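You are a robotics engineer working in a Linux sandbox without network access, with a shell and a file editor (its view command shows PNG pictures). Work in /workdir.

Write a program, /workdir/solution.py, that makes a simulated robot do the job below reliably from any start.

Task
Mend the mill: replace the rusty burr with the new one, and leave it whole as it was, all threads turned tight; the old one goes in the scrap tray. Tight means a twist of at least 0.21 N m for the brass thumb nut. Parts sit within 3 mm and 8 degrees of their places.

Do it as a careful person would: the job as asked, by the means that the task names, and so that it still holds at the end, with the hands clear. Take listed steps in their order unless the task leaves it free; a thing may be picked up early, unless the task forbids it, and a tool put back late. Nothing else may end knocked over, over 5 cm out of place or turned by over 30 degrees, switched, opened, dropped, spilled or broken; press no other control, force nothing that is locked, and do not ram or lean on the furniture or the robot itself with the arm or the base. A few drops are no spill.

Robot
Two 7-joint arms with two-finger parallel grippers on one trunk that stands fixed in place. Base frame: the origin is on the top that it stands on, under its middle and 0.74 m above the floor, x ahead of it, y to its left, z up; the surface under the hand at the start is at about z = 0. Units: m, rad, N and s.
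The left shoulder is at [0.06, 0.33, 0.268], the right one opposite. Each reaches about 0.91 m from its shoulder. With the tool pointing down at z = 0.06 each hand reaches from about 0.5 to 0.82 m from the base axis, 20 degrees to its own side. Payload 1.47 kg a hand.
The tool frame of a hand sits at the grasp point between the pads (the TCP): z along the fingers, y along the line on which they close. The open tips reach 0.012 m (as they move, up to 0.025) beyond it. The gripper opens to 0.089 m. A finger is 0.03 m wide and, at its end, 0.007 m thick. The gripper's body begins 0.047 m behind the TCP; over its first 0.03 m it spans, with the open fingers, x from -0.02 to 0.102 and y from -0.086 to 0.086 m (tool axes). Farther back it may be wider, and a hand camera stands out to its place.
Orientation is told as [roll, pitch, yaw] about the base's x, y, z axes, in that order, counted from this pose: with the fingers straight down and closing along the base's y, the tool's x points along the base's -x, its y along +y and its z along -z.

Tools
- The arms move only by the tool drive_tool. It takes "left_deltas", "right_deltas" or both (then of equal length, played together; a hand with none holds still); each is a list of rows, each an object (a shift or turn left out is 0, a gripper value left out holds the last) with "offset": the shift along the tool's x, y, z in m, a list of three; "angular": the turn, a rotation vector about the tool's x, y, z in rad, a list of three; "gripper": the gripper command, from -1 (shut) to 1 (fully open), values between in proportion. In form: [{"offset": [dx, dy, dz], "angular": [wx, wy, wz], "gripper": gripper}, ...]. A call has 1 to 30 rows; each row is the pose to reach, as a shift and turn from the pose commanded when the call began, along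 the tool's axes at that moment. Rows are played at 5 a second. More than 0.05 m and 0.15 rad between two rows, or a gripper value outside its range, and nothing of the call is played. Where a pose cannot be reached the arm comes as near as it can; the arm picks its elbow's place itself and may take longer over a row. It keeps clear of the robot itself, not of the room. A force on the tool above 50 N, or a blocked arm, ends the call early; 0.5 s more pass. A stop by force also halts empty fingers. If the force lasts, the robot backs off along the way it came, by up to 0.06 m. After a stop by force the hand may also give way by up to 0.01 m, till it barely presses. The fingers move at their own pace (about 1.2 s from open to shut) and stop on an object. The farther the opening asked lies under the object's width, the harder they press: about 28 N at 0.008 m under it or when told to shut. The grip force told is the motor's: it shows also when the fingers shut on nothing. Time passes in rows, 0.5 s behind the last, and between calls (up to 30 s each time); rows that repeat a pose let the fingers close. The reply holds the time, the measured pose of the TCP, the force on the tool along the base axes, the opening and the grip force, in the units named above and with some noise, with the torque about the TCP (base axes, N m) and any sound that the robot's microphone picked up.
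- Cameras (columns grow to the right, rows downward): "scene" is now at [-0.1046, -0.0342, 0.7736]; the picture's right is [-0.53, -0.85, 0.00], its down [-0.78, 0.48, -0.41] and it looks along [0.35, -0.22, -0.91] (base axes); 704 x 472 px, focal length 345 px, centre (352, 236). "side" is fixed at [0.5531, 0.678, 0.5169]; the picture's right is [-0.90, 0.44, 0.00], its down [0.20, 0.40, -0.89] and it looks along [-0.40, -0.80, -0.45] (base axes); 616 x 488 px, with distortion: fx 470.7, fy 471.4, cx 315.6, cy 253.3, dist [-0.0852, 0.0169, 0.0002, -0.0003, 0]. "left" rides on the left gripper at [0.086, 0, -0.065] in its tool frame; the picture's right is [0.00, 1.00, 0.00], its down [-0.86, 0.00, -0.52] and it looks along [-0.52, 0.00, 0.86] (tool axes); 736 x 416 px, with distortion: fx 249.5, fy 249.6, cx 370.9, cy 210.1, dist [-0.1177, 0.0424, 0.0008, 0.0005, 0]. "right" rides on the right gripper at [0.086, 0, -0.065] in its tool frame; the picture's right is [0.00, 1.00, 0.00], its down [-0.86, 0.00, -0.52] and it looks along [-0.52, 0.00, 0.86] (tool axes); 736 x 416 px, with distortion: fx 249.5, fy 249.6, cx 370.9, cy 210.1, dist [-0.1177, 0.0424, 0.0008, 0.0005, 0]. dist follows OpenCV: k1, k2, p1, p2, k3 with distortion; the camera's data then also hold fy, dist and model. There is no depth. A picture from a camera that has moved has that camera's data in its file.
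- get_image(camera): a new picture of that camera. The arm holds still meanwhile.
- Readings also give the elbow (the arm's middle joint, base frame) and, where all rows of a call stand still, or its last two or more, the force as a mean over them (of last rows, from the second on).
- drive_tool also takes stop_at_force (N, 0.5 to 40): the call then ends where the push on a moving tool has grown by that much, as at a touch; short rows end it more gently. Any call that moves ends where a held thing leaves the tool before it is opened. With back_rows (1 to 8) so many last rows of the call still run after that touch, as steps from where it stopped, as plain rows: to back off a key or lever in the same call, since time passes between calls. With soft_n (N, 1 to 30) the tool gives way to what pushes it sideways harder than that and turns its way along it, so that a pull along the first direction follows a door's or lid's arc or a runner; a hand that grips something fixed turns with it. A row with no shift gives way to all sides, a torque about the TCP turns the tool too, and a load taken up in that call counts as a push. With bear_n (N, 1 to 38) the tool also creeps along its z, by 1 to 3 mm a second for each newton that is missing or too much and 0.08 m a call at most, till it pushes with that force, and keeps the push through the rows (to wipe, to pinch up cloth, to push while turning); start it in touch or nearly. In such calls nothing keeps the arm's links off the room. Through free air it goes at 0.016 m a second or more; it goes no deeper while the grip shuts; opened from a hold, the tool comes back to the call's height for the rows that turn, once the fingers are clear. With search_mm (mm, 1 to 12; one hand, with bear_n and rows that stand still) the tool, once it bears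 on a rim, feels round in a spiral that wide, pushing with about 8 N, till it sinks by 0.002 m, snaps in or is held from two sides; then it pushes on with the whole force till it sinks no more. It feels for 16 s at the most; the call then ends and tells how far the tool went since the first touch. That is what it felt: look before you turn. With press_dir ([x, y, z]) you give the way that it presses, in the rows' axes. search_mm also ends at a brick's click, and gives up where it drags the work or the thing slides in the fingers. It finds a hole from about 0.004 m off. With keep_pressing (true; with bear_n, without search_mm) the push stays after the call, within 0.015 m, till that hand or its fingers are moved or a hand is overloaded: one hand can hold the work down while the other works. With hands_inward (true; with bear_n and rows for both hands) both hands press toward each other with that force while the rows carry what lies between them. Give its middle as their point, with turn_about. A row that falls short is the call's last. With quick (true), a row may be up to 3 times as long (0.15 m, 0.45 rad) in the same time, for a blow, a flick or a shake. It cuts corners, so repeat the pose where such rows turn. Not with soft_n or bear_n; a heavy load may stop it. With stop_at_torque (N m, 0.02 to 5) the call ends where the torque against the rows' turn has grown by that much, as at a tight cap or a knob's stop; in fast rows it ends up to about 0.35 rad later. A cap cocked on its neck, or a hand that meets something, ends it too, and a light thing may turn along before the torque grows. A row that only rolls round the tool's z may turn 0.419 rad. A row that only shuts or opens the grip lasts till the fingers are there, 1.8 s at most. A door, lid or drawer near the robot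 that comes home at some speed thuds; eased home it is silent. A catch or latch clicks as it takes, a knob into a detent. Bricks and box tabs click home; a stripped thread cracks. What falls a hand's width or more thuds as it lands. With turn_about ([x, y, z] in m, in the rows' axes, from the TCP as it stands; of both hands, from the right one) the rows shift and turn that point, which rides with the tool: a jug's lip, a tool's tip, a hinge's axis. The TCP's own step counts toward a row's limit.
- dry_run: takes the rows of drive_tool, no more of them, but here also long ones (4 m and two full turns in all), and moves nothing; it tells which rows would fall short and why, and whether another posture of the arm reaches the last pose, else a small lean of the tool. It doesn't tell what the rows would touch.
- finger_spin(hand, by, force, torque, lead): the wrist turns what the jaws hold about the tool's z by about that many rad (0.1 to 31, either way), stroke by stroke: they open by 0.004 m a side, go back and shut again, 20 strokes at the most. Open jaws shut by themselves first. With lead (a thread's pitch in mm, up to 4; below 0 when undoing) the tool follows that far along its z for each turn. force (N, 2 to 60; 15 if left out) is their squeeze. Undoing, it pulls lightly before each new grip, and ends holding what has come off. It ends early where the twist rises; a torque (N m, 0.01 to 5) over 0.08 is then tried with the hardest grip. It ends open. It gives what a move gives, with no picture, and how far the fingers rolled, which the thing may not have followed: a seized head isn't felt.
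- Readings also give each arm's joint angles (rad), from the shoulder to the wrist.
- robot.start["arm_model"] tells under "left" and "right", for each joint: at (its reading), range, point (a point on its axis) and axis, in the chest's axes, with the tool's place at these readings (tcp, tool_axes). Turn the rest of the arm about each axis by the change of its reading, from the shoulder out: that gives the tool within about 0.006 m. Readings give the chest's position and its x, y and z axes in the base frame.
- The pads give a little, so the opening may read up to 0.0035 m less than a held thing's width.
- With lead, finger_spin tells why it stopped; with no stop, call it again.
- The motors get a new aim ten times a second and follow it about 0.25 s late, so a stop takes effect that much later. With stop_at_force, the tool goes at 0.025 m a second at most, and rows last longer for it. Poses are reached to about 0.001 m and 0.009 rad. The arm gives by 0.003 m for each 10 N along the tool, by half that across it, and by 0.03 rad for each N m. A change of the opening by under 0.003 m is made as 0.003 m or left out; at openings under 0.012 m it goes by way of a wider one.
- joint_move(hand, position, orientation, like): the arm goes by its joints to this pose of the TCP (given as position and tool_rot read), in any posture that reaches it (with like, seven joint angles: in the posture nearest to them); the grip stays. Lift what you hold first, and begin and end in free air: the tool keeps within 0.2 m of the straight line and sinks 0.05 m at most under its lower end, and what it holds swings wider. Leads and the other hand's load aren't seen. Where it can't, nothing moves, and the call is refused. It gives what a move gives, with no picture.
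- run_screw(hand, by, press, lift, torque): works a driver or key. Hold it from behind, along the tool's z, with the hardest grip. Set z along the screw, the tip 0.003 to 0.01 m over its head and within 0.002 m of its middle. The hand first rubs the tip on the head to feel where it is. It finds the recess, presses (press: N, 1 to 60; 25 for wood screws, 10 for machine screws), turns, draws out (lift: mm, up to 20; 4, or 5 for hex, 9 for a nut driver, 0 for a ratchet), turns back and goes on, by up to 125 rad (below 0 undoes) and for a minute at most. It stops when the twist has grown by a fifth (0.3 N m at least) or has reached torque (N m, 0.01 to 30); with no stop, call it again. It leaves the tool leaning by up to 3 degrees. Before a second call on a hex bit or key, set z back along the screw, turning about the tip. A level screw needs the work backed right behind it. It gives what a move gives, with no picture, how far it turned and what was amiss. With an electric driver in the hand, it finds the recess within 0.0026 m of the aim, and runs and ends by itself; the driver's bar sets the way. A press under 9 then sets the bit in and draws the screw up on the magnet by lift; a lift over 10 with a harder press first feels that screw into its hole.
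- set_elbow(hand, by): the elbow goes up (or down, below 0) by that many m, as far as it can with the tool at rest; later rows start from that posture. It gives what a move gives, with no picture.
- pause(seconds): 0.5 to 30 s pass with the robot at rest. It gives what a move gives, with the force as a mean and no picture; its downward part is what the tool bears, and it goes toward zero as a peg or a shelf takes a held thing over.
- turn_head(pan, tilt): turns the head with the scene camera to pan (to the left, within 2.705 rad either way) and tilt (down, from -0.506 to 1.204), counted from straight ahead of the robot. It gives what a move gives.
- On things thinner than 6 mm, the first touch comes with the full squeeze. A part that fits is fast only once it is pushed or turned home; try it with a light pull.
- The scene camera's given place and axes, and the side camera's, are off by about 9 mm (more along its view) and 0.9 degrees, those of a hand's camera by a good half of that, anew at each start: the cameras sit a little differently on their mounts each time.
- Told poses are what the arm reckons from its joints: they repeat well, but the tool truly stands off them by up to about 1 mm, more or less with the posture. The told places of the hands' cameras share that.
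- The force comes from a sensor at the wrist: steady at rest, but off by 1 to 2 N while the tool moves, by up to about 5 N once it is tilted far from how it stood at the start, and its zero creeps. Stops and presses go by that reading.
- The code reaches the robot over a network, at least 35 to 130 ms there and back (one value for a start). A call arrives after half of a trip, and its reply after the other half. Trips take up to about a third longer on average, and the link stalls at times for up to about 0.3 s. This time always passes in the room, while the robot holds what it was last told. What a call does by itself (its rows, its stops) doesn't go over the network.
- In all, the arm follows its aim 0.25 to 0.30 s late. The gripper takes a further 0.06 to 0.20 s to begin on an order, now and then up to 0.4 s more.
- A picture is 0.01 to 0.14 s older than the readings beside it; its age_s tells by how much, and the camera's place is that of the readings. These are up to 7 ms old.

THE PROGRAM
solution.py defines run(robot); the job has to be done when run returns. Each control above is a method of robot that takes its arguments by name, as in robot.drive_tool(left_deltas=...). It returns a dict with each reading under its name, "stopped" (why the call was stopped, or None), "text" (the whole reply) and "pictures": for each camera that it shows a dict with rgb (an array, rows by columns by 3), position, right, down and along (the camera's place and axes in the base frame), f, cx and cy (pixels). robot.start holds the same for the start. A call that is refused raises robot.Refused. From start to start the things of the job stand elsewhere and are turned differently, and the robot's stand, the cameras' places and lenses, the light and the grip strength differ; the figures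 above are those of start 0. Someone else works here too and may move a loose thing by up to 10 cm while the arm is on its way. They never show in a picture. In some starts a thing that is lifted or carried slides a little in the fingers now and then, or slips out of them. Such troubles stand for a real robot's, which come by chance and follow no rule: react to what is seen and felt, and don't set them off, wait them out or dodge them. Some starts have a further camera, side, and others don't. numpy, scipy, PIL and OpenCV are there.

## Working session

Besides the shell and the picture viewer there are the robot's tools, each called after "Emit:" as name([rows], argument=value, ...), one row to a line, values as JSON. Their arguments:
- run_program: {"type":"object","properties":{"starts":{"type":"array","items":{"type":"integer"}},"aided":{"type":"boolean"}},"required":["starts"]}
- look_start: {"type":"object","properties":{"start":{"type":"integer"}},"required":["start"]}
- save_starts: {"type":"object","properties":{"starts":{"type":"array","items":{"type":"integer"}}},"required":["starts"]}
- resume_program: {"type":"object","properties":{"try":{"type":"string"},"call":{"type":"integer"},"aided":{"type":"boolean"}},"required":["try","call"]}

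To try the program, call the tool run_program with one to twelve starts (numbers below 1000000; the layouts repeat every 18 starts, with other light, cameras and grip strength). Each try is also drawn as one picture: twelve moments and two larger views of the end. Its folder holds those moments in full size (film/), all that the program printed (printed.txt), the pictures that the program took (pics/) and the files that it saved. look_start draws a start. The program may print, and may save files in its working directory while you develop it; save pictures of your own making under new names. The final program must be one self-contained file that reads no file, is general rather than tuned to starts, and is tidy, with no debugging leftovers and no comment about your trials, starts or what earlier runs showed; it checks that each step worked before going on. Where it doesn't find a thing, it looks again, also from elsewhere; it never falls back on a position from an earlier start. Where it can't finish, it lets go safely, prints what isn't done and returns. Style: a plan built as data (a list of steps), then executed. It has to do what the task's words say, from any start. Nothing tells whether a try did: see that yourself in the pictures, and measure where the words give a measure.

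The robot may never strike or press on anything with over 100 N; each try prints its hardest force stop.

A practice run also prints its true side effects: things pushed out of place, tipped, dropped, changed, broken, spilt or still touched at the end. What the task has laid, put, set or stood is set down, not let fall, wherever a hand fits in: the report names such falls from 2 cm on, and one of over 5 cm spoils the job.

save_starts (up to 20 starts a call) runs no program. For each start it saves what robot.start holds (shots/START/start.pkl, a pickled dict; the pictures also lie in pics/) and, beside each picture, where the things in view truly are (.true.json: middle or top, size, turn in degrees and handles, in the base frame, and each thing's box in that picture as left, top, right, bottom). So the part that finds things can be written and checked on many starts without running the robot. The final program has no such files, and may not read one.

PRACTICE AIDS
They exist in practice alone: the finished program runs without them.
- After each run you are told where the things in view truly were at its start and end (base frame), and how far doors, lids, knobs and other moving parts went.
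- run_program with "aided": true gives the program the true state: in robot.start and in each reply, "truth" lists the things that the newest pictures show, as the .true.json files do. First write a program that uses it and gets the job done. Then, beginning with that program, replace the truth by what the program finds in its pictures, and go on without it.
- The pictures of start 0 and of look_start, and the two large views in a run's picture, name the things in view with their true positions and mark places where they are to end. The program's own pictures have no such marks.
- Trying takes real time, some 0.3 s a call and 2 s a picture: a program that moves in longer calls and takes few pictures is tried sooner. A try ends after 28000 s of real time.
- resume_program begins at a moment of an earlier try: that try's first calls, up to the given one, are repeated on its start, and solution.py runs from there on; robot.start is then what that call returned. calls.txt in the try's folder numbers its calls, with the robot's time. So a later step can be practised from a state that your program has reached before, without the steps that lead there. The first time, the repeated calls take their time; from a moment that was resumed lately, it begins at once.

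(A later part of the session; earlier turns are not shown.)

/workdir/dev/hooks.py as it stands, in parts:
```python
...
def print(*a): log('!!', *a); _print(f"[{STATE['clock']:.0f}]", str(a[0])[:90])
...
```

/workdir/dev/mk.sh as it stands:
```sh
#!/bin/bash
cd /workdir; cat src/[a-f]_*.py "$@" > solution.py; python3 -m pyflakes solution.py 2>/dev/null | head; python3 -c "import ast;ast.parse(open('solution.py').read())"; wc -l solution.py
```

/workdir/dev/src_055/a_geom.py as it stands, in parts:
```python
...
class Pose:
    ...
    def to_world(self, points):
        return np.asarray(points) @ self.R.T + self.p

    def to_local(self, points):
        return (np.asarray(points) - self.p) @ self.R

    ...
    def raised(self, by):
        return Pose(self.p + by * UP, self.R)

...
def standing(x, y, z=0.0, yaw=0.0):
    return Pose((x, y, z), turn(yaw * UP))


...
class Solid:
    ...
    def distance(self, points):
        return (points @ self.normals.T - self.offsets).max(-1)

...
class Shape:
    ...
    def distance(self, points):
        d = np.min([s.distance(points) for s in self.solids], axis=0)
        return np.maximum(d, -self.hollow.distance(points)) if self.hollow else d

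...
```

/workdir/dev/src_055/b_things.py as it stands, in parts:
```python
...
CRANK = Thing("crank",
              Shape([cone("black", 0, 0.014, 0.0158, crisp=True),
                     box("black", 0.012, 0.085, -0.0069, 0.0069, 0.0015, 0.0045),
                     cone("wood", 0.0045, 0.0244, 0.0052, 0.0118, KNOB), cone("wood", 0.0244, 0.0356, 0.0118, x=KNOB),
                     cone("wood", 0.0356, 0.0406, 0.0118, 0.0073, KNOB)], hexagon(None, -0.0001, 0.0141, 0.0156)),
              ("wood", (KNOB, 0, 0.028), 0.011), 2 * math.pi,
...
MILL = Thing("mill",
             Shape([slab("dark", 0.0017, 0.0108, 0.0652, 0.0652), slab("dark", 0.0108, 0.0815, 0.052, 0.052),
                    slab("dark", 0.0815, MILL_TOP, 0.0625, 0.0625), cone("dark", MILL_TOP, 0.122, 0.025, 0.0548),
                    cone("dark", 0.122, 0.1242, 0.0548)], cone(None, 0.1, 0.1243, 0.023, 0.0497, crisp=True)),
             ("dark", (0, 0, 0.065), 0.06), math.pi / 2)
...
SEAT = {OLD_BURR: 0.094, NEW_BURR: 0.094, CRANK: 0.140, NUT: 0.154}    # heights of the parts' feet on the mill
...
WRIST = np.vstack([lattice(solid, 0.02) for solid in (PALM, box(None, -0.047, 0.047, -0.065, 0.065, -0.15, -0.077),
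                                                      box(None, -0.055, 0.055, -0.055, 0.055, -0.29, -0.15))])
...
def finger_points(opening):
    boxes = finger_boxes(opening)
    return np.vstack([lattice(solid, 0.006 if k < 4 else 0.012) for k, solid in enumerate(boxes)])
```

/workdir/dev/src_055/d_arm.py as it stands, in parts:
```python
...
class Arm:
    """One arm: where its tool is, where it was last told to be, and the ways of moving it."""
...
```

Emit:
run_program(starts=[360,372,373,374,375,376,377,378,379,380,381,382])

```text
start 360: the program ran to its end; ended at 471 s after 230 calls; force stops 0; side effects: none; picture: runs/055_start360/film.png
truly, at the start (base frame, m): coffee mill middle [0.198, -0.071, 0.083], turned -47.0 degrees; new burr middle [0.274, -0.233, 0.029], turned -103.0 degrees; mill crank middle [0.225, -0.099, 0.161], turned -47.0 degrees; brass thumb nut middle [0.198, -0.071, 0.162], turned -47.0 degrees; rusty burr middle [0.198, -0.071, 0.123], turned -47.0 degrees; scrap top [0.24, -0.49, 0.004], turned -90.0 degrees; leaflet middle [0.533, 0.096, 0.133], turned -97.0 degrees; scrap tray middle [0.24, -0.49, 0.013], turned -90.0 degrees
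truly, at the end (base frame, m): coffee mill middle [0.198, -0.071, 0.083], turned -47.0 degrees; new burr middle [0.198, -0.071, 0.123], turned -46.0 degrees; mill crank middle [0.223, -0.099, 0.161], turned -48.0 degrees; brass thumb nut middle [0.198, -0.071, 0.162], turned -51.0 degrees; rusty burr middle [0.242, -0.49, 0.033], turned -149.0 degrees; scrap top [0.24, -0.49, 0.004], turned -90.0 degrees
The thumb nut bears 0.38 N m.
The mill is mended.

start 372: the program ran to its end; ended at 474 s after 247 calls; force stops 0; side effects: none; picture: runs/055_start372/film.png
truly, at the start (base frame, m): coffee mill middle [0.251, 0.067, 0.083], turned -48.0 degrees; new burr middle [0.387, 0.093, 0.029], turned -99.0 degrees; mill crank middle [0.277, 0.038, 0.161], turned -48.0 degrees; brass thumb nut middle [0.251, 0.067, 0.162], turned -48.0 degrees; rusty burr middle [0.251, 0.067, 0.123], turned -48.0 degrees; scrap top [0.34, -0.14, 0.004], turned -90.0 degrees; scrap tray middle [0.34, -0.14, 0.013], turned -90.0 degrees
truly, at the end (base frame, m): coffee mill middle [0.251, 0.067, 0.083], turned -48.0 degrees; new burr middle [0.25, 0.067, 0.123], turned -48.0 degrees; mill crank middle [0.275, 0.038, 0.161], turned -50.0 degrees; brass thumb nut middle [0.251, 0.067, 0.162], turned -95.0 degrees; rusty burr middle [0.34, -0.141, 0.033], turned -72.0 degrees; scrap top [0.34, -0.14, 0.004], turned -90.0 degrees; leaflet middle [0.493, 0.463, 0.133], turned -97.0 degrees; scrap tray middle [0.34, -0.14, 0.013], turned -90.0 degrees
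The thumb nut bears 0.32 N m.
The mill is mended.

start 373: the program ran to its end; ended at 529 s after 260 calls; force stops 0; side effects: none; picture: runs/055_start373/film.png
truly, at the start (base frame, m): coffee mill middle [0.214, -0.029, 0.083], turned -98.0 degrees; new burr middle [0.171, -0.249, 0.029], turned -81.0 degrees; mill crank middle [0.208, -0.067, 0.161], turned -98.0 degrees; brass thumb nut middle [0.214, -0.029, 0.162], turned -98.0 degrees; rusty burr middle [0.214, -0.029, 0.123], turned -98.0 degrees; scrap top [0.24, -0.49, 0.004], turned -90.0 degrees; scrap tray middle [0.24, -0.49, 0.013], turned -90.0 degrees; leaflet middle [0.479, 0.213, 0.133], turned -90.0 degrees
truly, at the end (base frame, m): coffee mill middle [0.214, -0.029, 0.083], turned -98.0 degrees; new burr middle [0.214, -0.029, 0.123], turned -38.0 degrees; mill crank middle [0.21, -0.067, 0.161], turned -96.0 degrees; brass thumb nut middle [0.214, -0.029, 0.162], turned -168.0 degrees; rusty burr middle [0.243, -0.489, 0.033], turned 162.0 degrees; scrap top [0.24, -0.49, 0.004], turned -90.0 degrees
The thumb nut bears 0.34 N m.
The mill is mended.

start 374: the program ran to its end; ended at 545 s after 269 calls; force stops 0; side effects: none; picture: runs/055_start374/film.png
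truly, at the start (base frame, m): coffee mill middle [0.213, -0.078, 0.083], turned -72.0 degrees; new burr middle [0.086, -0.193, 0.029], turned 90.0 degrees; mill crank middle [0.225, -0.115, 0.161], turned -72.0 degrees; brass thumb nut middle [0.213, -0.078, 0.162], turned -72.0 degrees; rusty burr middle [0.213, -0.078, 0.123], turned -72.0 degrees; scrap top [0.262, -0.276, 0.004], turned 92.0 degrees; leaflet middle [0.487, 0.189, 0.133], turned -102.0 degrees
truly, at the end (base frame, m): coffee mill middle [0.214, -0.078, 0.083], turned -72.0 degrees; new burr middle [0.213, -0.078, 0.123], turned 48.0 degrees; mill crank middle [0.224, -0.115, 0.161], turned -74.0 degrees; brass thumb nut middle [0.214, -0.078, 0.162], turned -116.0 degrees; rusty burr middle [0.265, -0.277, 0.033], turned -121.0 degrees; scrap top [0.262, -0.276, 0.004], turned 92.0 degrees; scrap tray middle [0.262, -0.276, 0.013], turned 92.0 degrees
setback: the thumb nut is not where it was
The thumb nut bears 0.34 N m.
The mill is mended.

start 375: the program ran to its end; ended at 468 s after 236 calls; force stops 0; side effects: none; picture: runs/055_start375/film.png
truly, at the start (base frame, m): coffee mill middle [0.229, 0.06, 0.083], turned -105.0 degrees; new burr middle [0.394, 0.186, 0.029], turned -110.0 degrees; mill crank middle [0.219, 0.023, 0.161], turned -105.0 degrees; brass thumb nut middle [0.229, 0.06, 0.162], turned -105.0 degrees; rusty burr middle [0.229, 0.06, 0.123], turned -105.0 degrees; scrap top [0.29, -0.19, 0.004], turned -90.0 degrees; scrap tray middle [0.29, -0.19, 0.013], turned -90.0 degrees
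truly, at the end (base frame, m): coffee mill middle [0.23, 0.06, 0.083], turned -105.0 degrees; new burr middle [0.23, 0.061, 0.123], turned -104.0 degrees; mill crank middle [0.219, 0.024, 0.161], turned -106.0 degrees; brass thumb nut middle [0.23, 0.06, 0.162], turned -138.0 degrees; rusty burr middle [0.29, -0.19, 0.033], turned -133.0 degrees; scrap top [0.29, -0.19, 0.004], turned -90.0 degrees; leaflet middle [0.46, 0.543, 0.133], turned -107.0 degrees
The thumb nut bears 0.38 N m.
The mill is mended.

start 376: the program ran to its end; ended at 475 s after 233 calls; force stops 0; side effects: none; picture: runs/055_start376/film.png
truly, at the start (base frame, m): coffee mill middle [0.375, -0.208, 0.083], turned -93.0 degrees; new burr middle [0.329, -0.336, 0.029], turned -113.0 degrees; mill crank middle [0.373, -0.246, 0.161], turned -93.0 degrees; brass thumb nut middle [0.375, -0.208, 0.162], turned -93.0 degrees; rusty burr middle [0.375, -0.208, 0.123], turned -93.0 degrees; scrap top [0.29, -0.44, 0.004], turned -90.0 degrees; scrap tray middle [0.29, -0.44, 0.013], turned -90.0 degrees; leaflet middle [0.477, 0.242, 0.133], turned -95.0 degrees
truly, at the end (base frame, m): coffee mill middle [0.375, -0.208, 0.083], turned -93.0 degrees; new burr middle [0.375, -0.208, 0.123], turned 28.0 degrees; mill crank middle [0.372, -0.247, 0.161], turned -94.0 degrees; brass thumb nut middle [0.375, -0.208, 0.162], turned -150.0 degrees; rusty burr middle [0.292, -0.44, 0.033], turned -132.0 degrees; scrap top [0.29, -0.44, 0.004], turned -90.0 degrees; scrap tray middle [0.29, -0.44, 0.013], turned -90.0 degrees
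The thumb nut bears 0.39 N m.
The mill is mended.

start 377: the program ran to its end; ended at 483 s after 251 calls; force stops 0; side effects: none; picture: runs/055_start377/film.png
truly, at the start (base frame, m): coffee mill middle [0.22, 0.079, 0.083], turned -45.0 degrees; new burr middle [0.413, 0.054, 0.029], turned -11.0 degrees; mill crank middle [0.248, 0.052, 0.161], turned -45.0 degrees; brass thumb nut middle [0.22, 0.079, 0.162], turned -45.0 degrees; rusty burr middle [0.22, 0.079, 0.123], turned -45.0 degrees; scrap top [0.34, -0.14, 0.004], turned -90.0 degrees; scrap tray middle [0.34, -0.14, 0.013], turned -90.0 degrees; leaflet middle [0.507, 0.467, 0.133], turned -107.0 degrees
truly, at the end (base frame, m): coffee mill middle [0.221, 0.079, 0.083], turned -45.0 degrees; new burr middle [0.22, 0.08, 0.123], turned 15.0 degrees; mill crank middle [0.248, 0.053, 0.161], turned -43.0 degrees; brass thumb nut middle [0.221, 0.079, 0.162], turned -94.0 degrees; rusty burr middle [0.34, -0.141, 0.033], turned -79.0 degrees; scrap top [0.34, -0.14, 0.004], turned -90.0 degrees; leaflet middle [0.507, 0.467, 0.133], turned -107.0 degrees; scrap tray middle [0.34, -0.14, 0.013], turned -90.0 degrees
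The thumb nut bears 0.35 N m.
The mill is mended.

start 378: the program ran to its end; ended at 525 s after 248 calls; force stops 0; side effects: none; picture: runs/055_start378/film.png
truly, at the start (base frame, m): coffee mill middle [0.198, -0.071, 0.083], turned -47.0 degrees; new burr middle [0.274, -0.232, 0.029], turned -103.0 degrees; mill crank middle [0.225, -0.099, 0.161], turned -47.0 degrees; brass thumb nut middle [0.198, -0.071, 0.162], turned -47.0 degrees; rusty burr middle [0.198, -0.071, 0.123], turned -47.0 degrees; scrap top [0.24, -0.49, 0.004], turned -90.0 degrees; scrap tray middle [0.24, -0.49, 0.013], turned -90.0 degrees; leaflet middle [0.533, 0.096, 0.133], turned -97.0 degrees
truly, at the end (base frame, m): coffee mill middle [0.198, -0.071, 0.083], turned -46.0 degrees; new burr middle [0.197, -0.071, 0.123], turned -47.0 degrees; mill crank middle [0.223, -0.1, 0.161], turned -49.0 degrees; brass thumb nut middle [0.198, -0.071, 0.162], turned -95.0 degrees; rusty burr middle [0.241, -0.49, 0.033], turned -154.0 degrees; scrap top [0.24, -0.49, 0.004], turned -90.0 degrees
The thumb nut bears 0.35 N m.
The mill is mended.

start 379: the program ran to its end; ended at 573 s after 277 calls; force stops 0; side effects: none; picture: runs/055_start379/film.png
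truly, at the start (base frame, m): coffee mill middle [0.293, 0.072, 0.083], turned -88.0 degrees; new burr middle [0.421, -0.06, 0.029], turned 48.0 degrees; mill crank middle [0.294, 0.033, 0.161], turned -88.0 degrees; brass thumb nut middle [0.293, 0.072, 0.162], turned -88.0 degrees; rusty burr middle [0.293, 0.072, 0.123], turned -88.0 degrees; scrap top [0.34, -0.24, 0.004], turned -90.0 degrees; leaflet middle [0.525, 0.313, 0.133], turned -92.0 degrees; scrap tray middle [0.34, -0.24, 0.013], turned -90.0 degrees
truly, at the end (base frame, m): coffee mill middle [0.293, 0.072, 0.083], turned -88.0 degrees; new burr middle [0.293, 0.072, 0.123], turned 93.0 degrees; mill crank middle [0.294, 0.034, 0.161], turned -88.0 degrees; brass thumb nut middle [0.293, 0.072, 0.162], turned -52.0 degrees; rusty burr middle [0.34, -0.239, 0.033], turned -117.0 degrees; scrap top [0.34, -0.24, 0.004], turned -90.0 degrees
setback: the part slipped in the fingers
setback: the fingers did not get hold of the thumb nut
setback: the fingers did not get hold of the thumb nut
The thumb nut bears 0.38 N m.
The mill is mended.

start 380: the program ran to its end; ended at 508 s after 253 calls; force stops 0; side effects: none; picture: runs/055_start380/film.png
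truly, at the start (base frame, m): coffee mill middle [0.383, -0.267, 0.083], turned -77.0 degrees; new burr middle [0.249, -0.294, 0.029], turned 53.0 degrees; mill crank middle [0.392, -0.305, 0.161], turned -77.0 degrees; brass thumb nut middle [0.383, -0.267, 0.162], turned -77.0 degrees; rusty burr middle [0.383, -0.267, 0.123], turned -77.0 degrees; scrap top [0.34, -0.49, 0.004], turned -90.0 degrees; scrap tray middle [0.34, -0.49, 0.013], turned -90.0 degrees; leaflet middle [0.587, 0.058, 0.133], turned -103.0 degrees
truly, at the end (base frame, m): coffee mill middle [0.382, -0.268, 0.083], turned -77.0 degrees; new burr middle [0.382, -0.267, 0.123], turned -17.0 degrees; mill crank middle [0.392, -0.304, 0.161], turned -76.0 degrees; brass thumb nut middle [0.382, -0.268, 0.162], turned -123.0 degrees; rusty burr middle [0.341, -0.491, 0.033], turned -96.0 degrees; scrap top [0.34, -0.49, 0.004], turned -90.0 degrees; scrap tray middle [0.34, -0.49, 0.013], turned -90.0 degrees
The thumb nut bears 0.34 N m.
The mill is mended.

start 381: the program ran to its end; ended at 490 s after 252 calls; force stops 0; side effects: none; picture: runs/055_start381/film.png
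truly, at the start (base frame, m): coffee mill middle [0.188, 0.016, 0.083], turned -92.0 degrees; new burr middle [0.308, -0.008, 0.029], turned 117.0 degrees; mill crank middle [0.187, -0.023, 0.161], turned -92.0 degrees; brass thumb nut middle [0.188, 0.016, 0.162], turned -92.0 degrees; rusty burr middle [0.188, 0.016, 0.123], turned -92.0 degrees; scrap top [0.336, -0.176, 0.004], turned -146.0 degrees; scrap tray middle [0.336, -0.176, 0.013], turned -146.0 degrees
truly, at the end (base frame, m): coffee mill middle [0.188, 0.016, 0.083], turned -92.0 degrees; new burr middle [0.188, 0.016, 0.123], turned 149.0 degrees; mill crank middle [0.188, -0.023, 0.161], turned -90.0 degrees; brass thumb nut middle [0.188, 0.016, 0.162], turned -152.0 degrees; rusty burr middle [0.337, -0.176, 0.033], turned -128.0 degrees; scrap top [0.336, -0.176, 0.004], turned -146.0 degrees; leaflet middle [0.546, 0.463, 0.133], turned -88.0 degrees; scrap tray middle [0.336, -0.176, 0.013], turned -146.0 degrees
The thumb nut bears 0.31 N m.
The mill is mended.

start 382: the program ran to its end; ended at 495 s after 249 calls; force stops 0; side effects: none; picture: runs/055_start382/film.png
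truly, at the start (base frame, m): coffee mill middle [0.135, -0.149, 0.083], turned -41.0 degrees; new burr middle [0.364, -0.373, 0.029], turned 16.0 degrees; mill crank middle [0.165, -0.175, 0.161], turned -41.0 degrees; brass thumb nut middle [0.135, -0.149, 0.162], turned -41.0 degrees; rusty burr middle [0.135, -0.149, 0.123], turned -41.0 degrees; scrap top [0.309, -0.474, 0.004], turned 175.0 degrees; leaflet middle [0.531, 0.166, 0.133], turned -99.0 degrees; scrap tray middle [0.309, -0.474, 0.013], turned 175.0 degrees
truly, at the end (base frame, m): coffee mill middle [0.135, -0.149, 0.083], turned -41.0 degrees; new burr middle [0.135, -0.149, 0.123], turned 78.0 degrees; mill crank middle [0.162, -0.176, 0.161], turned -44.0 degrees; brass thumb nut middle [0.135, -0.149, 0.162], turned -25.0 degrees; rusty burr middle [0.31, -0.473, 0.033], turned -142.0 degrees; scrap top [0.309, -0.474, 0.004], turned 175.0 degrees
setback: the new burr is not where it was
The thumb nut bears 0.35 N m.
The mill is mended.
```

```bash
cd /workdir && cmp solution.py dev/final_055.py && cmp solution.py runs/055_start379/solution.py && echo same; ls runs | tail -14; python3 -m pyflakes solution.py; grep -n "open(\|pickle\|truth\|import os\|sleep" solution.py; grep -n "print(" solution.py; ls runs/055_start379/film
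```

```text
same
053_start360
054_start360
055_start360
055_start372
055_start373
055_start374
055_start375
055_start376
055_start377
055_start378
055_start379
055_start380
055_start381
055_start382
1608:                print(f"The thumb nut bears {borne:.2f} N m.")
1655:                print(f"setback: {setback}")
1657:                print(f"stopping: {collision}")
1687:            print("Not done: " + "; ".join(step[0] for step in PLAN[number:]))
1689:    print("The mill is mended.")
00_0s.png
01_29s.png
02_72s.png
03_99s.png
04_126s.png
05_159s.png
06_190s.png
07_240s.png
08_300s.png
09_383s.png
10_481s.png
11_573s.png
python3.13: No module named pyflakes
```

View /workdir/runs/055_start379/film.png

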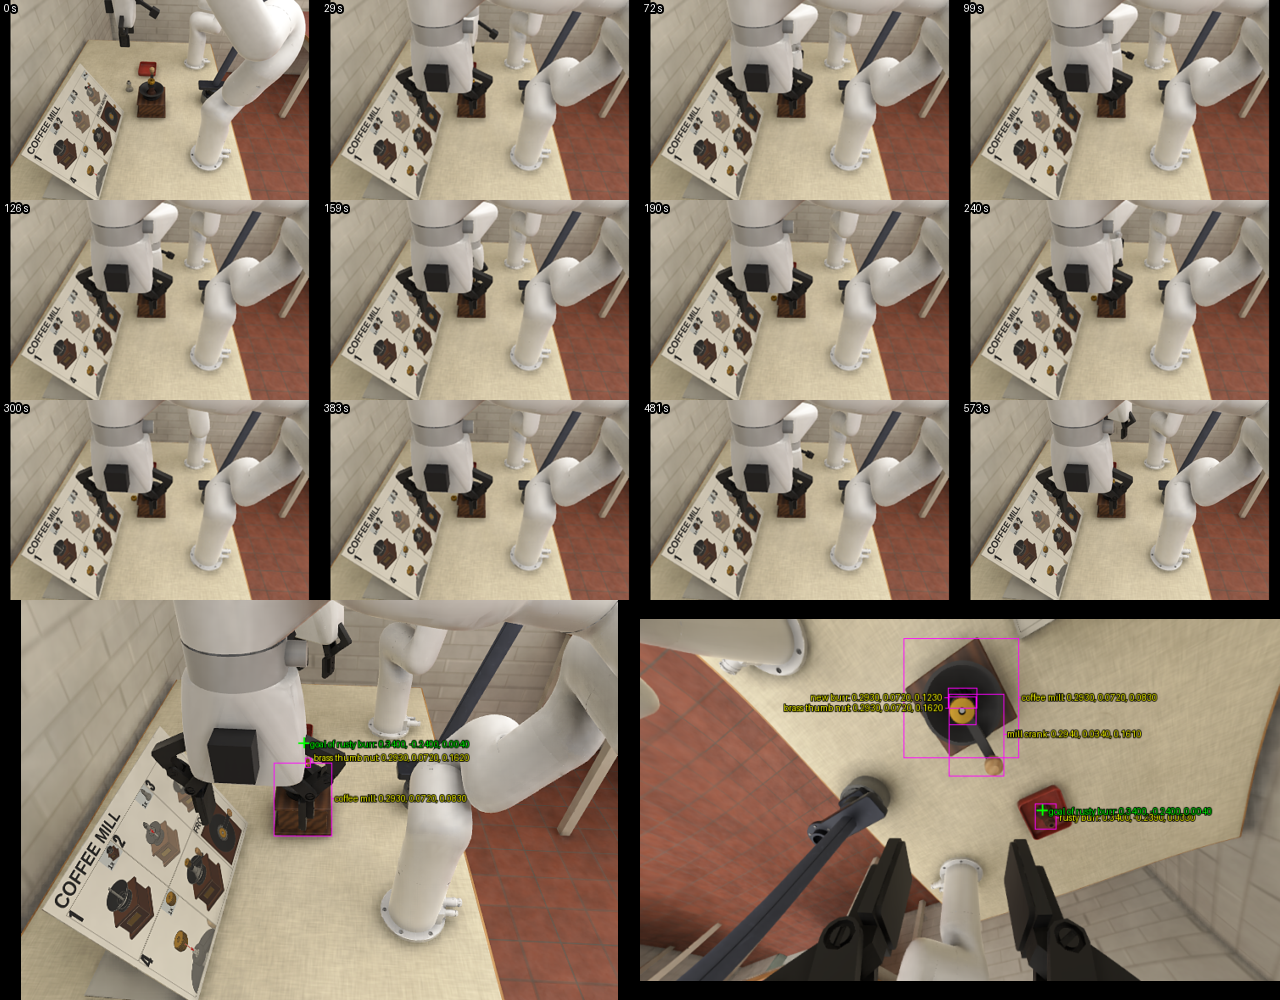

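```bash
cd /workdir && awk '{printf "%s:%s:%s ", $1, $2, substr($4,1,3)}' runs/055_start379/calls.txt | fold -w 200 | sed -n 6,19p; python3 - <<'EOF'
import glob, cv2, numpy as np
fs = sorted(glob.glob('runs/055_start379/pics/*_right.png'))
print([f.split('/')[-1][:3] for f in fs])
ims = []
for f in fs[8:]:
    im = cv2.resize(cv2.imread(f), (320, 181), interpolation=cv2.INTER_AREA)
    cv2.putText(im, f.split('/')[-1][:3], (4, 16), 0, 0.55, (0, 0, 255), 2); ims.append(im)
while len(ims) % 5: ims.append(np.zeros_like(ims[0]))
cv2.imwrite('v/s379.png', np.vstack([np.hstack(ims[i:i+5]) for i in range(0, len(ims), 5)]))
EOF
```

```text
82:176.8:dry 83:180.1:dri 84:180.2:get 85:180.4:dry 86:183.7:dri 87:183.9:get 88:189.1:dry 89:189.9:dri 90:194.9:dri 91:195.0:get 92:199.1:dri 93:199.2:get 94:202.1:dri 95:203.6:dri 96:205.9:dri 97:20
6.0:get 98:206.8:dry 99:212.9:dri 100:214.4:dri 101:217.2:dri 102:218.7:dri 103:220.8:dri 104:220.9:get 105:221.5:dry 106:222.8:dri 107:228.0:dri 108:228.1:get 109:232.3:dri 110:232.4:get 111:235.1:dr
i 112:236.4:dri 113:240.5:dri 114:244.2:dri 115:244.4:get 116:244.6:get 117:245.0:dry 118:246.5:dri 119:249.3:dri 120:250.6:dri 121:252.5:dri 122:252.6:get 123:253.1:dry 124:254.0:dri 125:256.2:dri 12
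6:256.3:get 127:260.6:dri 128:260.7:get 129:263.4:dri 130:264.9:dri 131:266.8:dri 132:269.6:dri 133:269.7:get 134:271.0:dri 135:277.8:dri 136:279.1:dri 137:281.4:dri 138:282.5:dri 139:282.6:get 140:28
3.3:dry 141:284.4:dri 142:289.8:dri 143:290.9:dri 144:291.0:get 145:295.3:dri 146:295.5:get 147:298.2:dri 148:299.7:dri 149:301.6:dri 150:307.6:dri 151:309.2:dri 152:309.3:get 153:310.6:dri 154:314.2:
dri 155:318.5:dri 156:319.8:dri 157:321.9:dri 158:322.0:get 159:326.8:dry 160:328.2:dri 161:332.4:dri 162:332.5:get 163:336.7:dri 164:336.9:get 165:339.1:dri 166:340.4:dri 167:343.2:dri 168:343.3:dry 
169:345.4:dri 170:345.5:get 171:345.7:dry 172:349.2:dri 173:349.3:get 174:349.6:dry 175:353.0:dri 176:353.2:get 177:362.3:dry 178:363.6:dri 179:369.0:dri 180:370.1:dri 181:370.3:get 182:374.5:dri 183:
374.6:get 184:376.9:dri 185:378.2:dri 186:380.9:dri 187:381.1:dry 188:383.2:dri 189:383.3:get 190:383.5:dry 191:387.0:dri 192:387.1:get 193:387.3:dry 194:390.8:dri 195:390.9:get 196:400.3:dry 197:401.
6:dri 198:407.0:dri 199:408.5:dri 200:408.6:get 201:412.9:dri 202:413.0:get 203:415.6:dri 204:417.1:dri 205:419.0:dri 206:426.0:dri 207:429.7:dri 208:429.9:get 209:431.1:dri 210:432.9:dri 211:434.6:dr
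i 212:439.3:dri 213:444.1:dri 214:445.8:dri 215:448.1:dri 216:450.4:dri 217:450.7:dry 218:451.6:dri 219:456.6:dri 220:456.7:get 221:461.0:dri 222:461.2:get 223:463.6:dri 224:465.1:dri 225:466.4:dri 22
6:468.5:dri 227:469.4:dri 228:470.7:dri 229:475.4:dri 230:476.5:dri 231:480.0:dri 232:480.9:dri 233:482.2:dri 234:487.3:dri 235:488.6:dri 236:492.1:dri 237:493.0:dri 238:494.5:dri 239:498.4:dri 240:49
9.7:dri 241:503.2:dri 242:504.1:dri 243:505.8:dri 244:510.1:dri 245:511.4:dri 246:514.9:dri 247:515.8:dri 248:517.3:dri 249:528.0:dri 250:531.9:dri 251:533.2:dri 252:536.7:dri 253:537.6:dri 254:539.1:
dri 255:545.8:dri 256:549.9:dri 257:551.2:dri 258:554.0:dri 259:554.9:dri 260:556.4:dri 261:557.3:dri 262:558.2:dri 263:559.1:dri 264:560.0:dri 265:560.9:dri 266:561.8:dri 267:562.7:dri 268:563.6:dri 
269:564.5:dri 270:565.5:dri 271:566.4:dri 272:567.6:dri 273:568.8:dri 274:570.9:dri 275:571.0:get 276:571.4:get 277:573.4:dri ['000', '008', '012', '016', '020', '022', '025', '030', '033', '095', '102', '106', '109', '114', '116', '121', '129', '134', '136', '142', '143', '149', '154', '156', '162', '168', '174', '176', '183', '190', '194', '197', '203', '206', '209', '215', '217', '224', '227', '230', '236', '238', '245', '258', '260', '317', '318']
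```

View /workdir/v/s379.png

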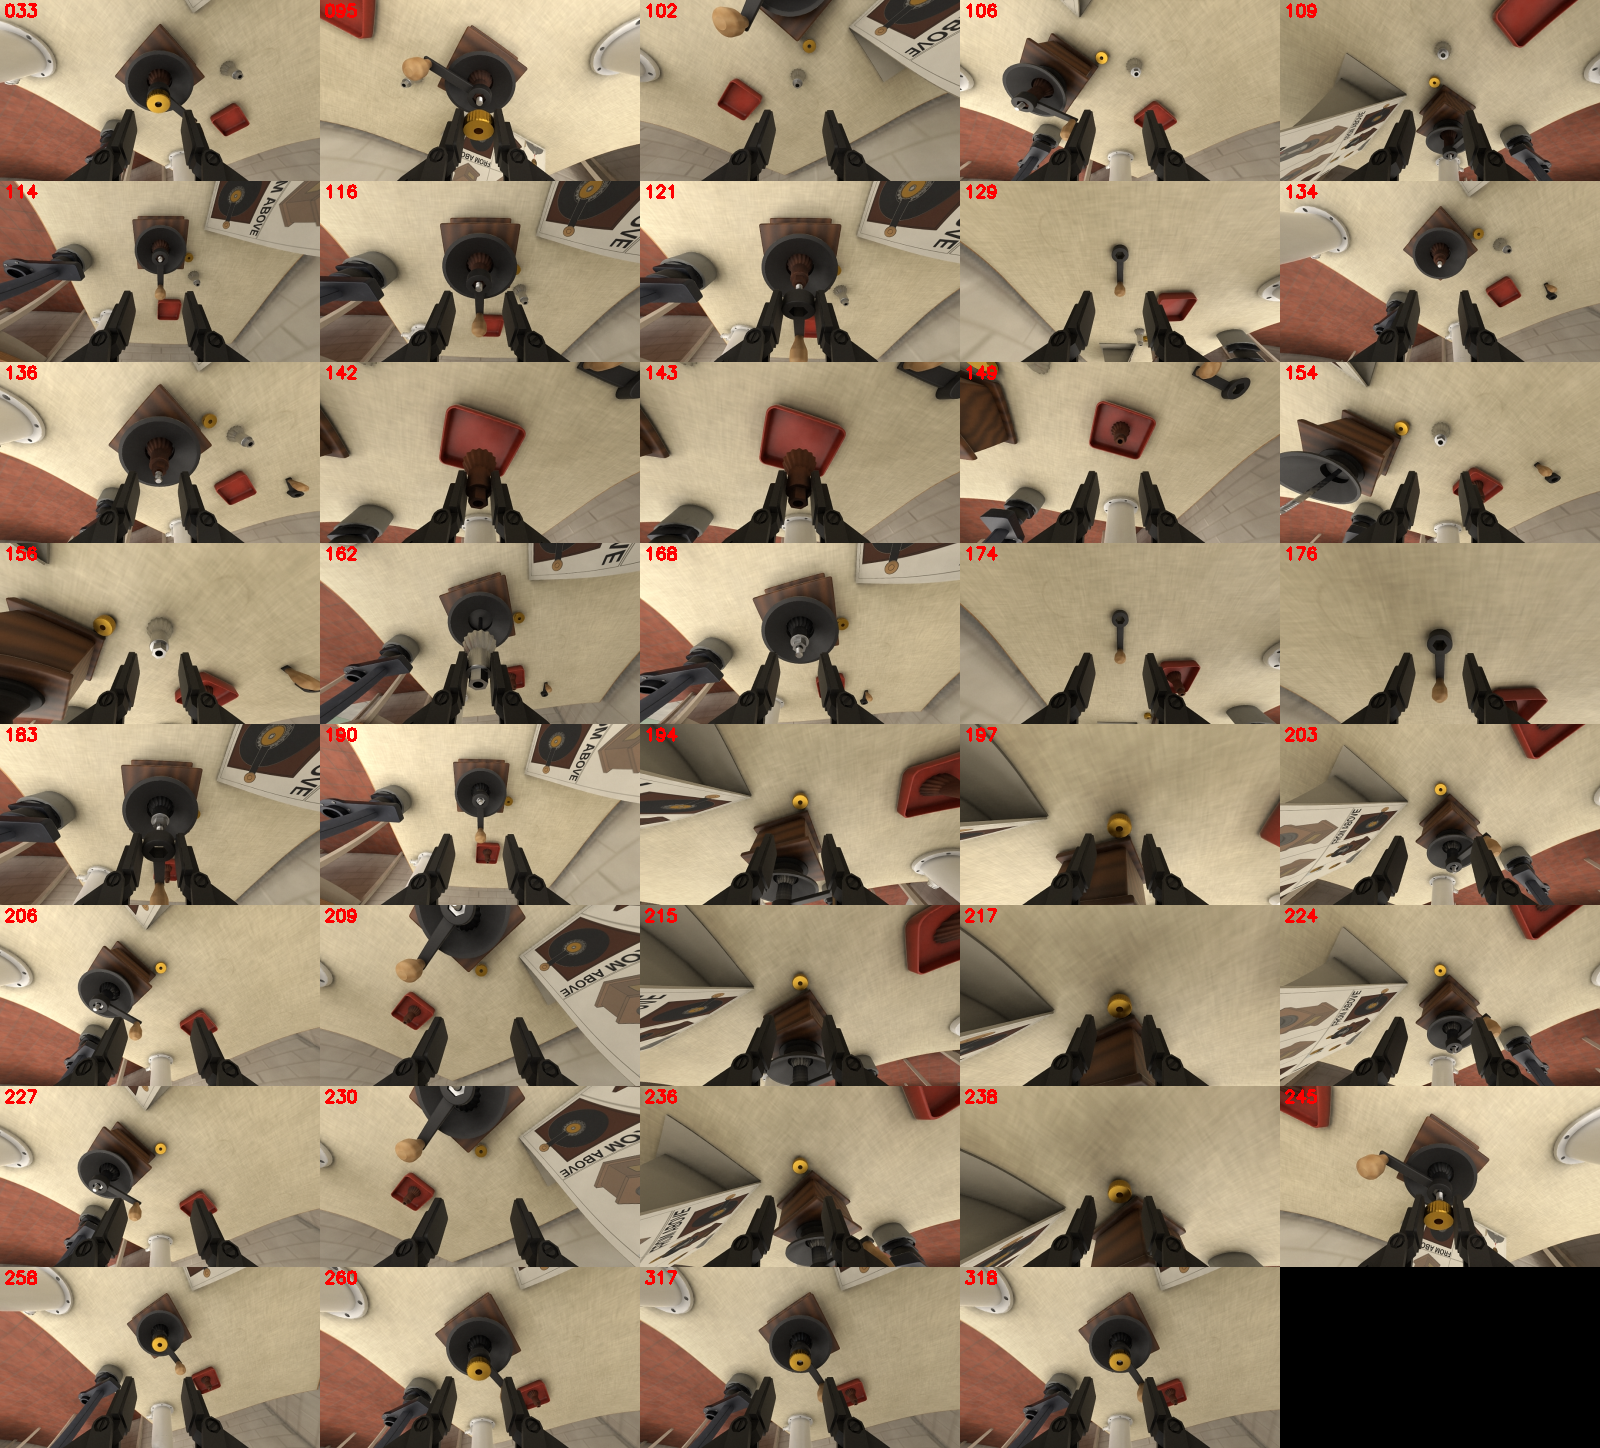

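```bash
cd /workdir && cat > dev/e17.py <<'EOF'


def run(robot):
    s = robot.start
    print({k: s.get(k) for k in ('right_position', 'right_tool_rot', 'right_force', 'right_torque', 'right_width', 'stopped')})
    arm = Arm(robot, 'right'); mill = standing(0.293, 0.072, 0, math.radians(-88))
    for name, pts in (('fingers', finger_points(round(arm.opening, 3))), ('wrist', WRIST)):
        w = arm.tool.to_world(pts)
        for body, shape, pose in (('mill', MILL.shape, mill), ('crank', CRANK.shape, mill.raised(SEAT[CRANK]))):
            d = shape.distance(pose.to_local(w)); k = d.argmin()
            print(name, body, round(d[k], 4), 'tool', pts[k].round(3), 'mill frame', mill.to_local(w[k]).round(3))
EOF
dev/mk.sh dev/e17.py
```

```text
1700 solution.py
```

Emit:
resume_program(try="055_start379", call=165)

```text
start 379: the program ran to its end; ended at 339 s after 0 calls; force stops 0; side effects: cm box is still touched; picture: runs/056_start379/film.png
truly, at the start (base frame, m): coffee mill middle [0.293, 0.072, 0.083], turned -88.0 degrees; new burr middle [0.421, -0.06, 0.029], turned 48.0 degrees; mill crank middle [0.294, 0.033, 0.161], turned -88.0 degrees; brass thumb nut middle [0.293, 0.072, 0.162], turned -88.0 degrees; rusty burr middle [0.293, 0.072, 0.123], turned -88.0 degrees; scrap top [0.34, -0.24, 0.004], turned -90.0 degrees; leaflet middle [0.525, 0.313, 0.133], turned -92.0 degrees; scrap tray middle [0.34, -0.24, 0.013], turned -90.0 degrees
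truly, at the end (base frame, m): coffee mill middle [0.292, 0.072, 0.083], turned -88.0 degrees; new burr middle [0.293, 0.072, 0.123], turned 94.0 degrees; mill crank middle [0.295, 0.032, 0.159], turned -87.0 degrees; brass thumb nut middle [0.386, 0.016, 0.009], turned 62.0 degrees; rusty burr middle [0.34, -0.239, 0.033], turned -117.0 degrees; scrap top [0.34, -0.24, 0.004], turned -90.0 degrees; scrap tray middle [0.34, -0.24, 0.013], turned -90.0 degrees; leaflet middle [0.525, 0.313, 0.133], turned -92.0 degrees
{'right_position': [0.3868, 0.0174, 0.0425], 'right_tool_rot': [-0.002, -0.005, 2.836], 'right_force': [-0.6, -0.5, 0.7], 'right_torque': [0.06, -0.05, 0.03], 'right_width': 0.0477, 'stopped': "stopped in row 8 (right hand): the force on the tool changed by as much as was asked; the commanded pose now lies on the row's line, as far along as the tool got"}
fingers mill 0.0097 tool [-0.016  0.014 -0.032] mill frame [0.066 0.072 0.075]
fingers crank 0.048 tool [-0.016  0.066 -0.052] mill frame [0.115 0.055 0.094]
wrist mill 0.0045 tool [-0.047 -0.028 -0.077] mill frame [0.016 0.057 0.12 ]
wrist crank 0.0151 tool [-0.047  0.046 -0.132] mill frame [0.086 0.033 0.174]
```

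```bash
cd /workdir && dev/mk.sh && cmp solution.py dev/final_055.py && echo restored
```

```text
1689 solution.py
restored
```

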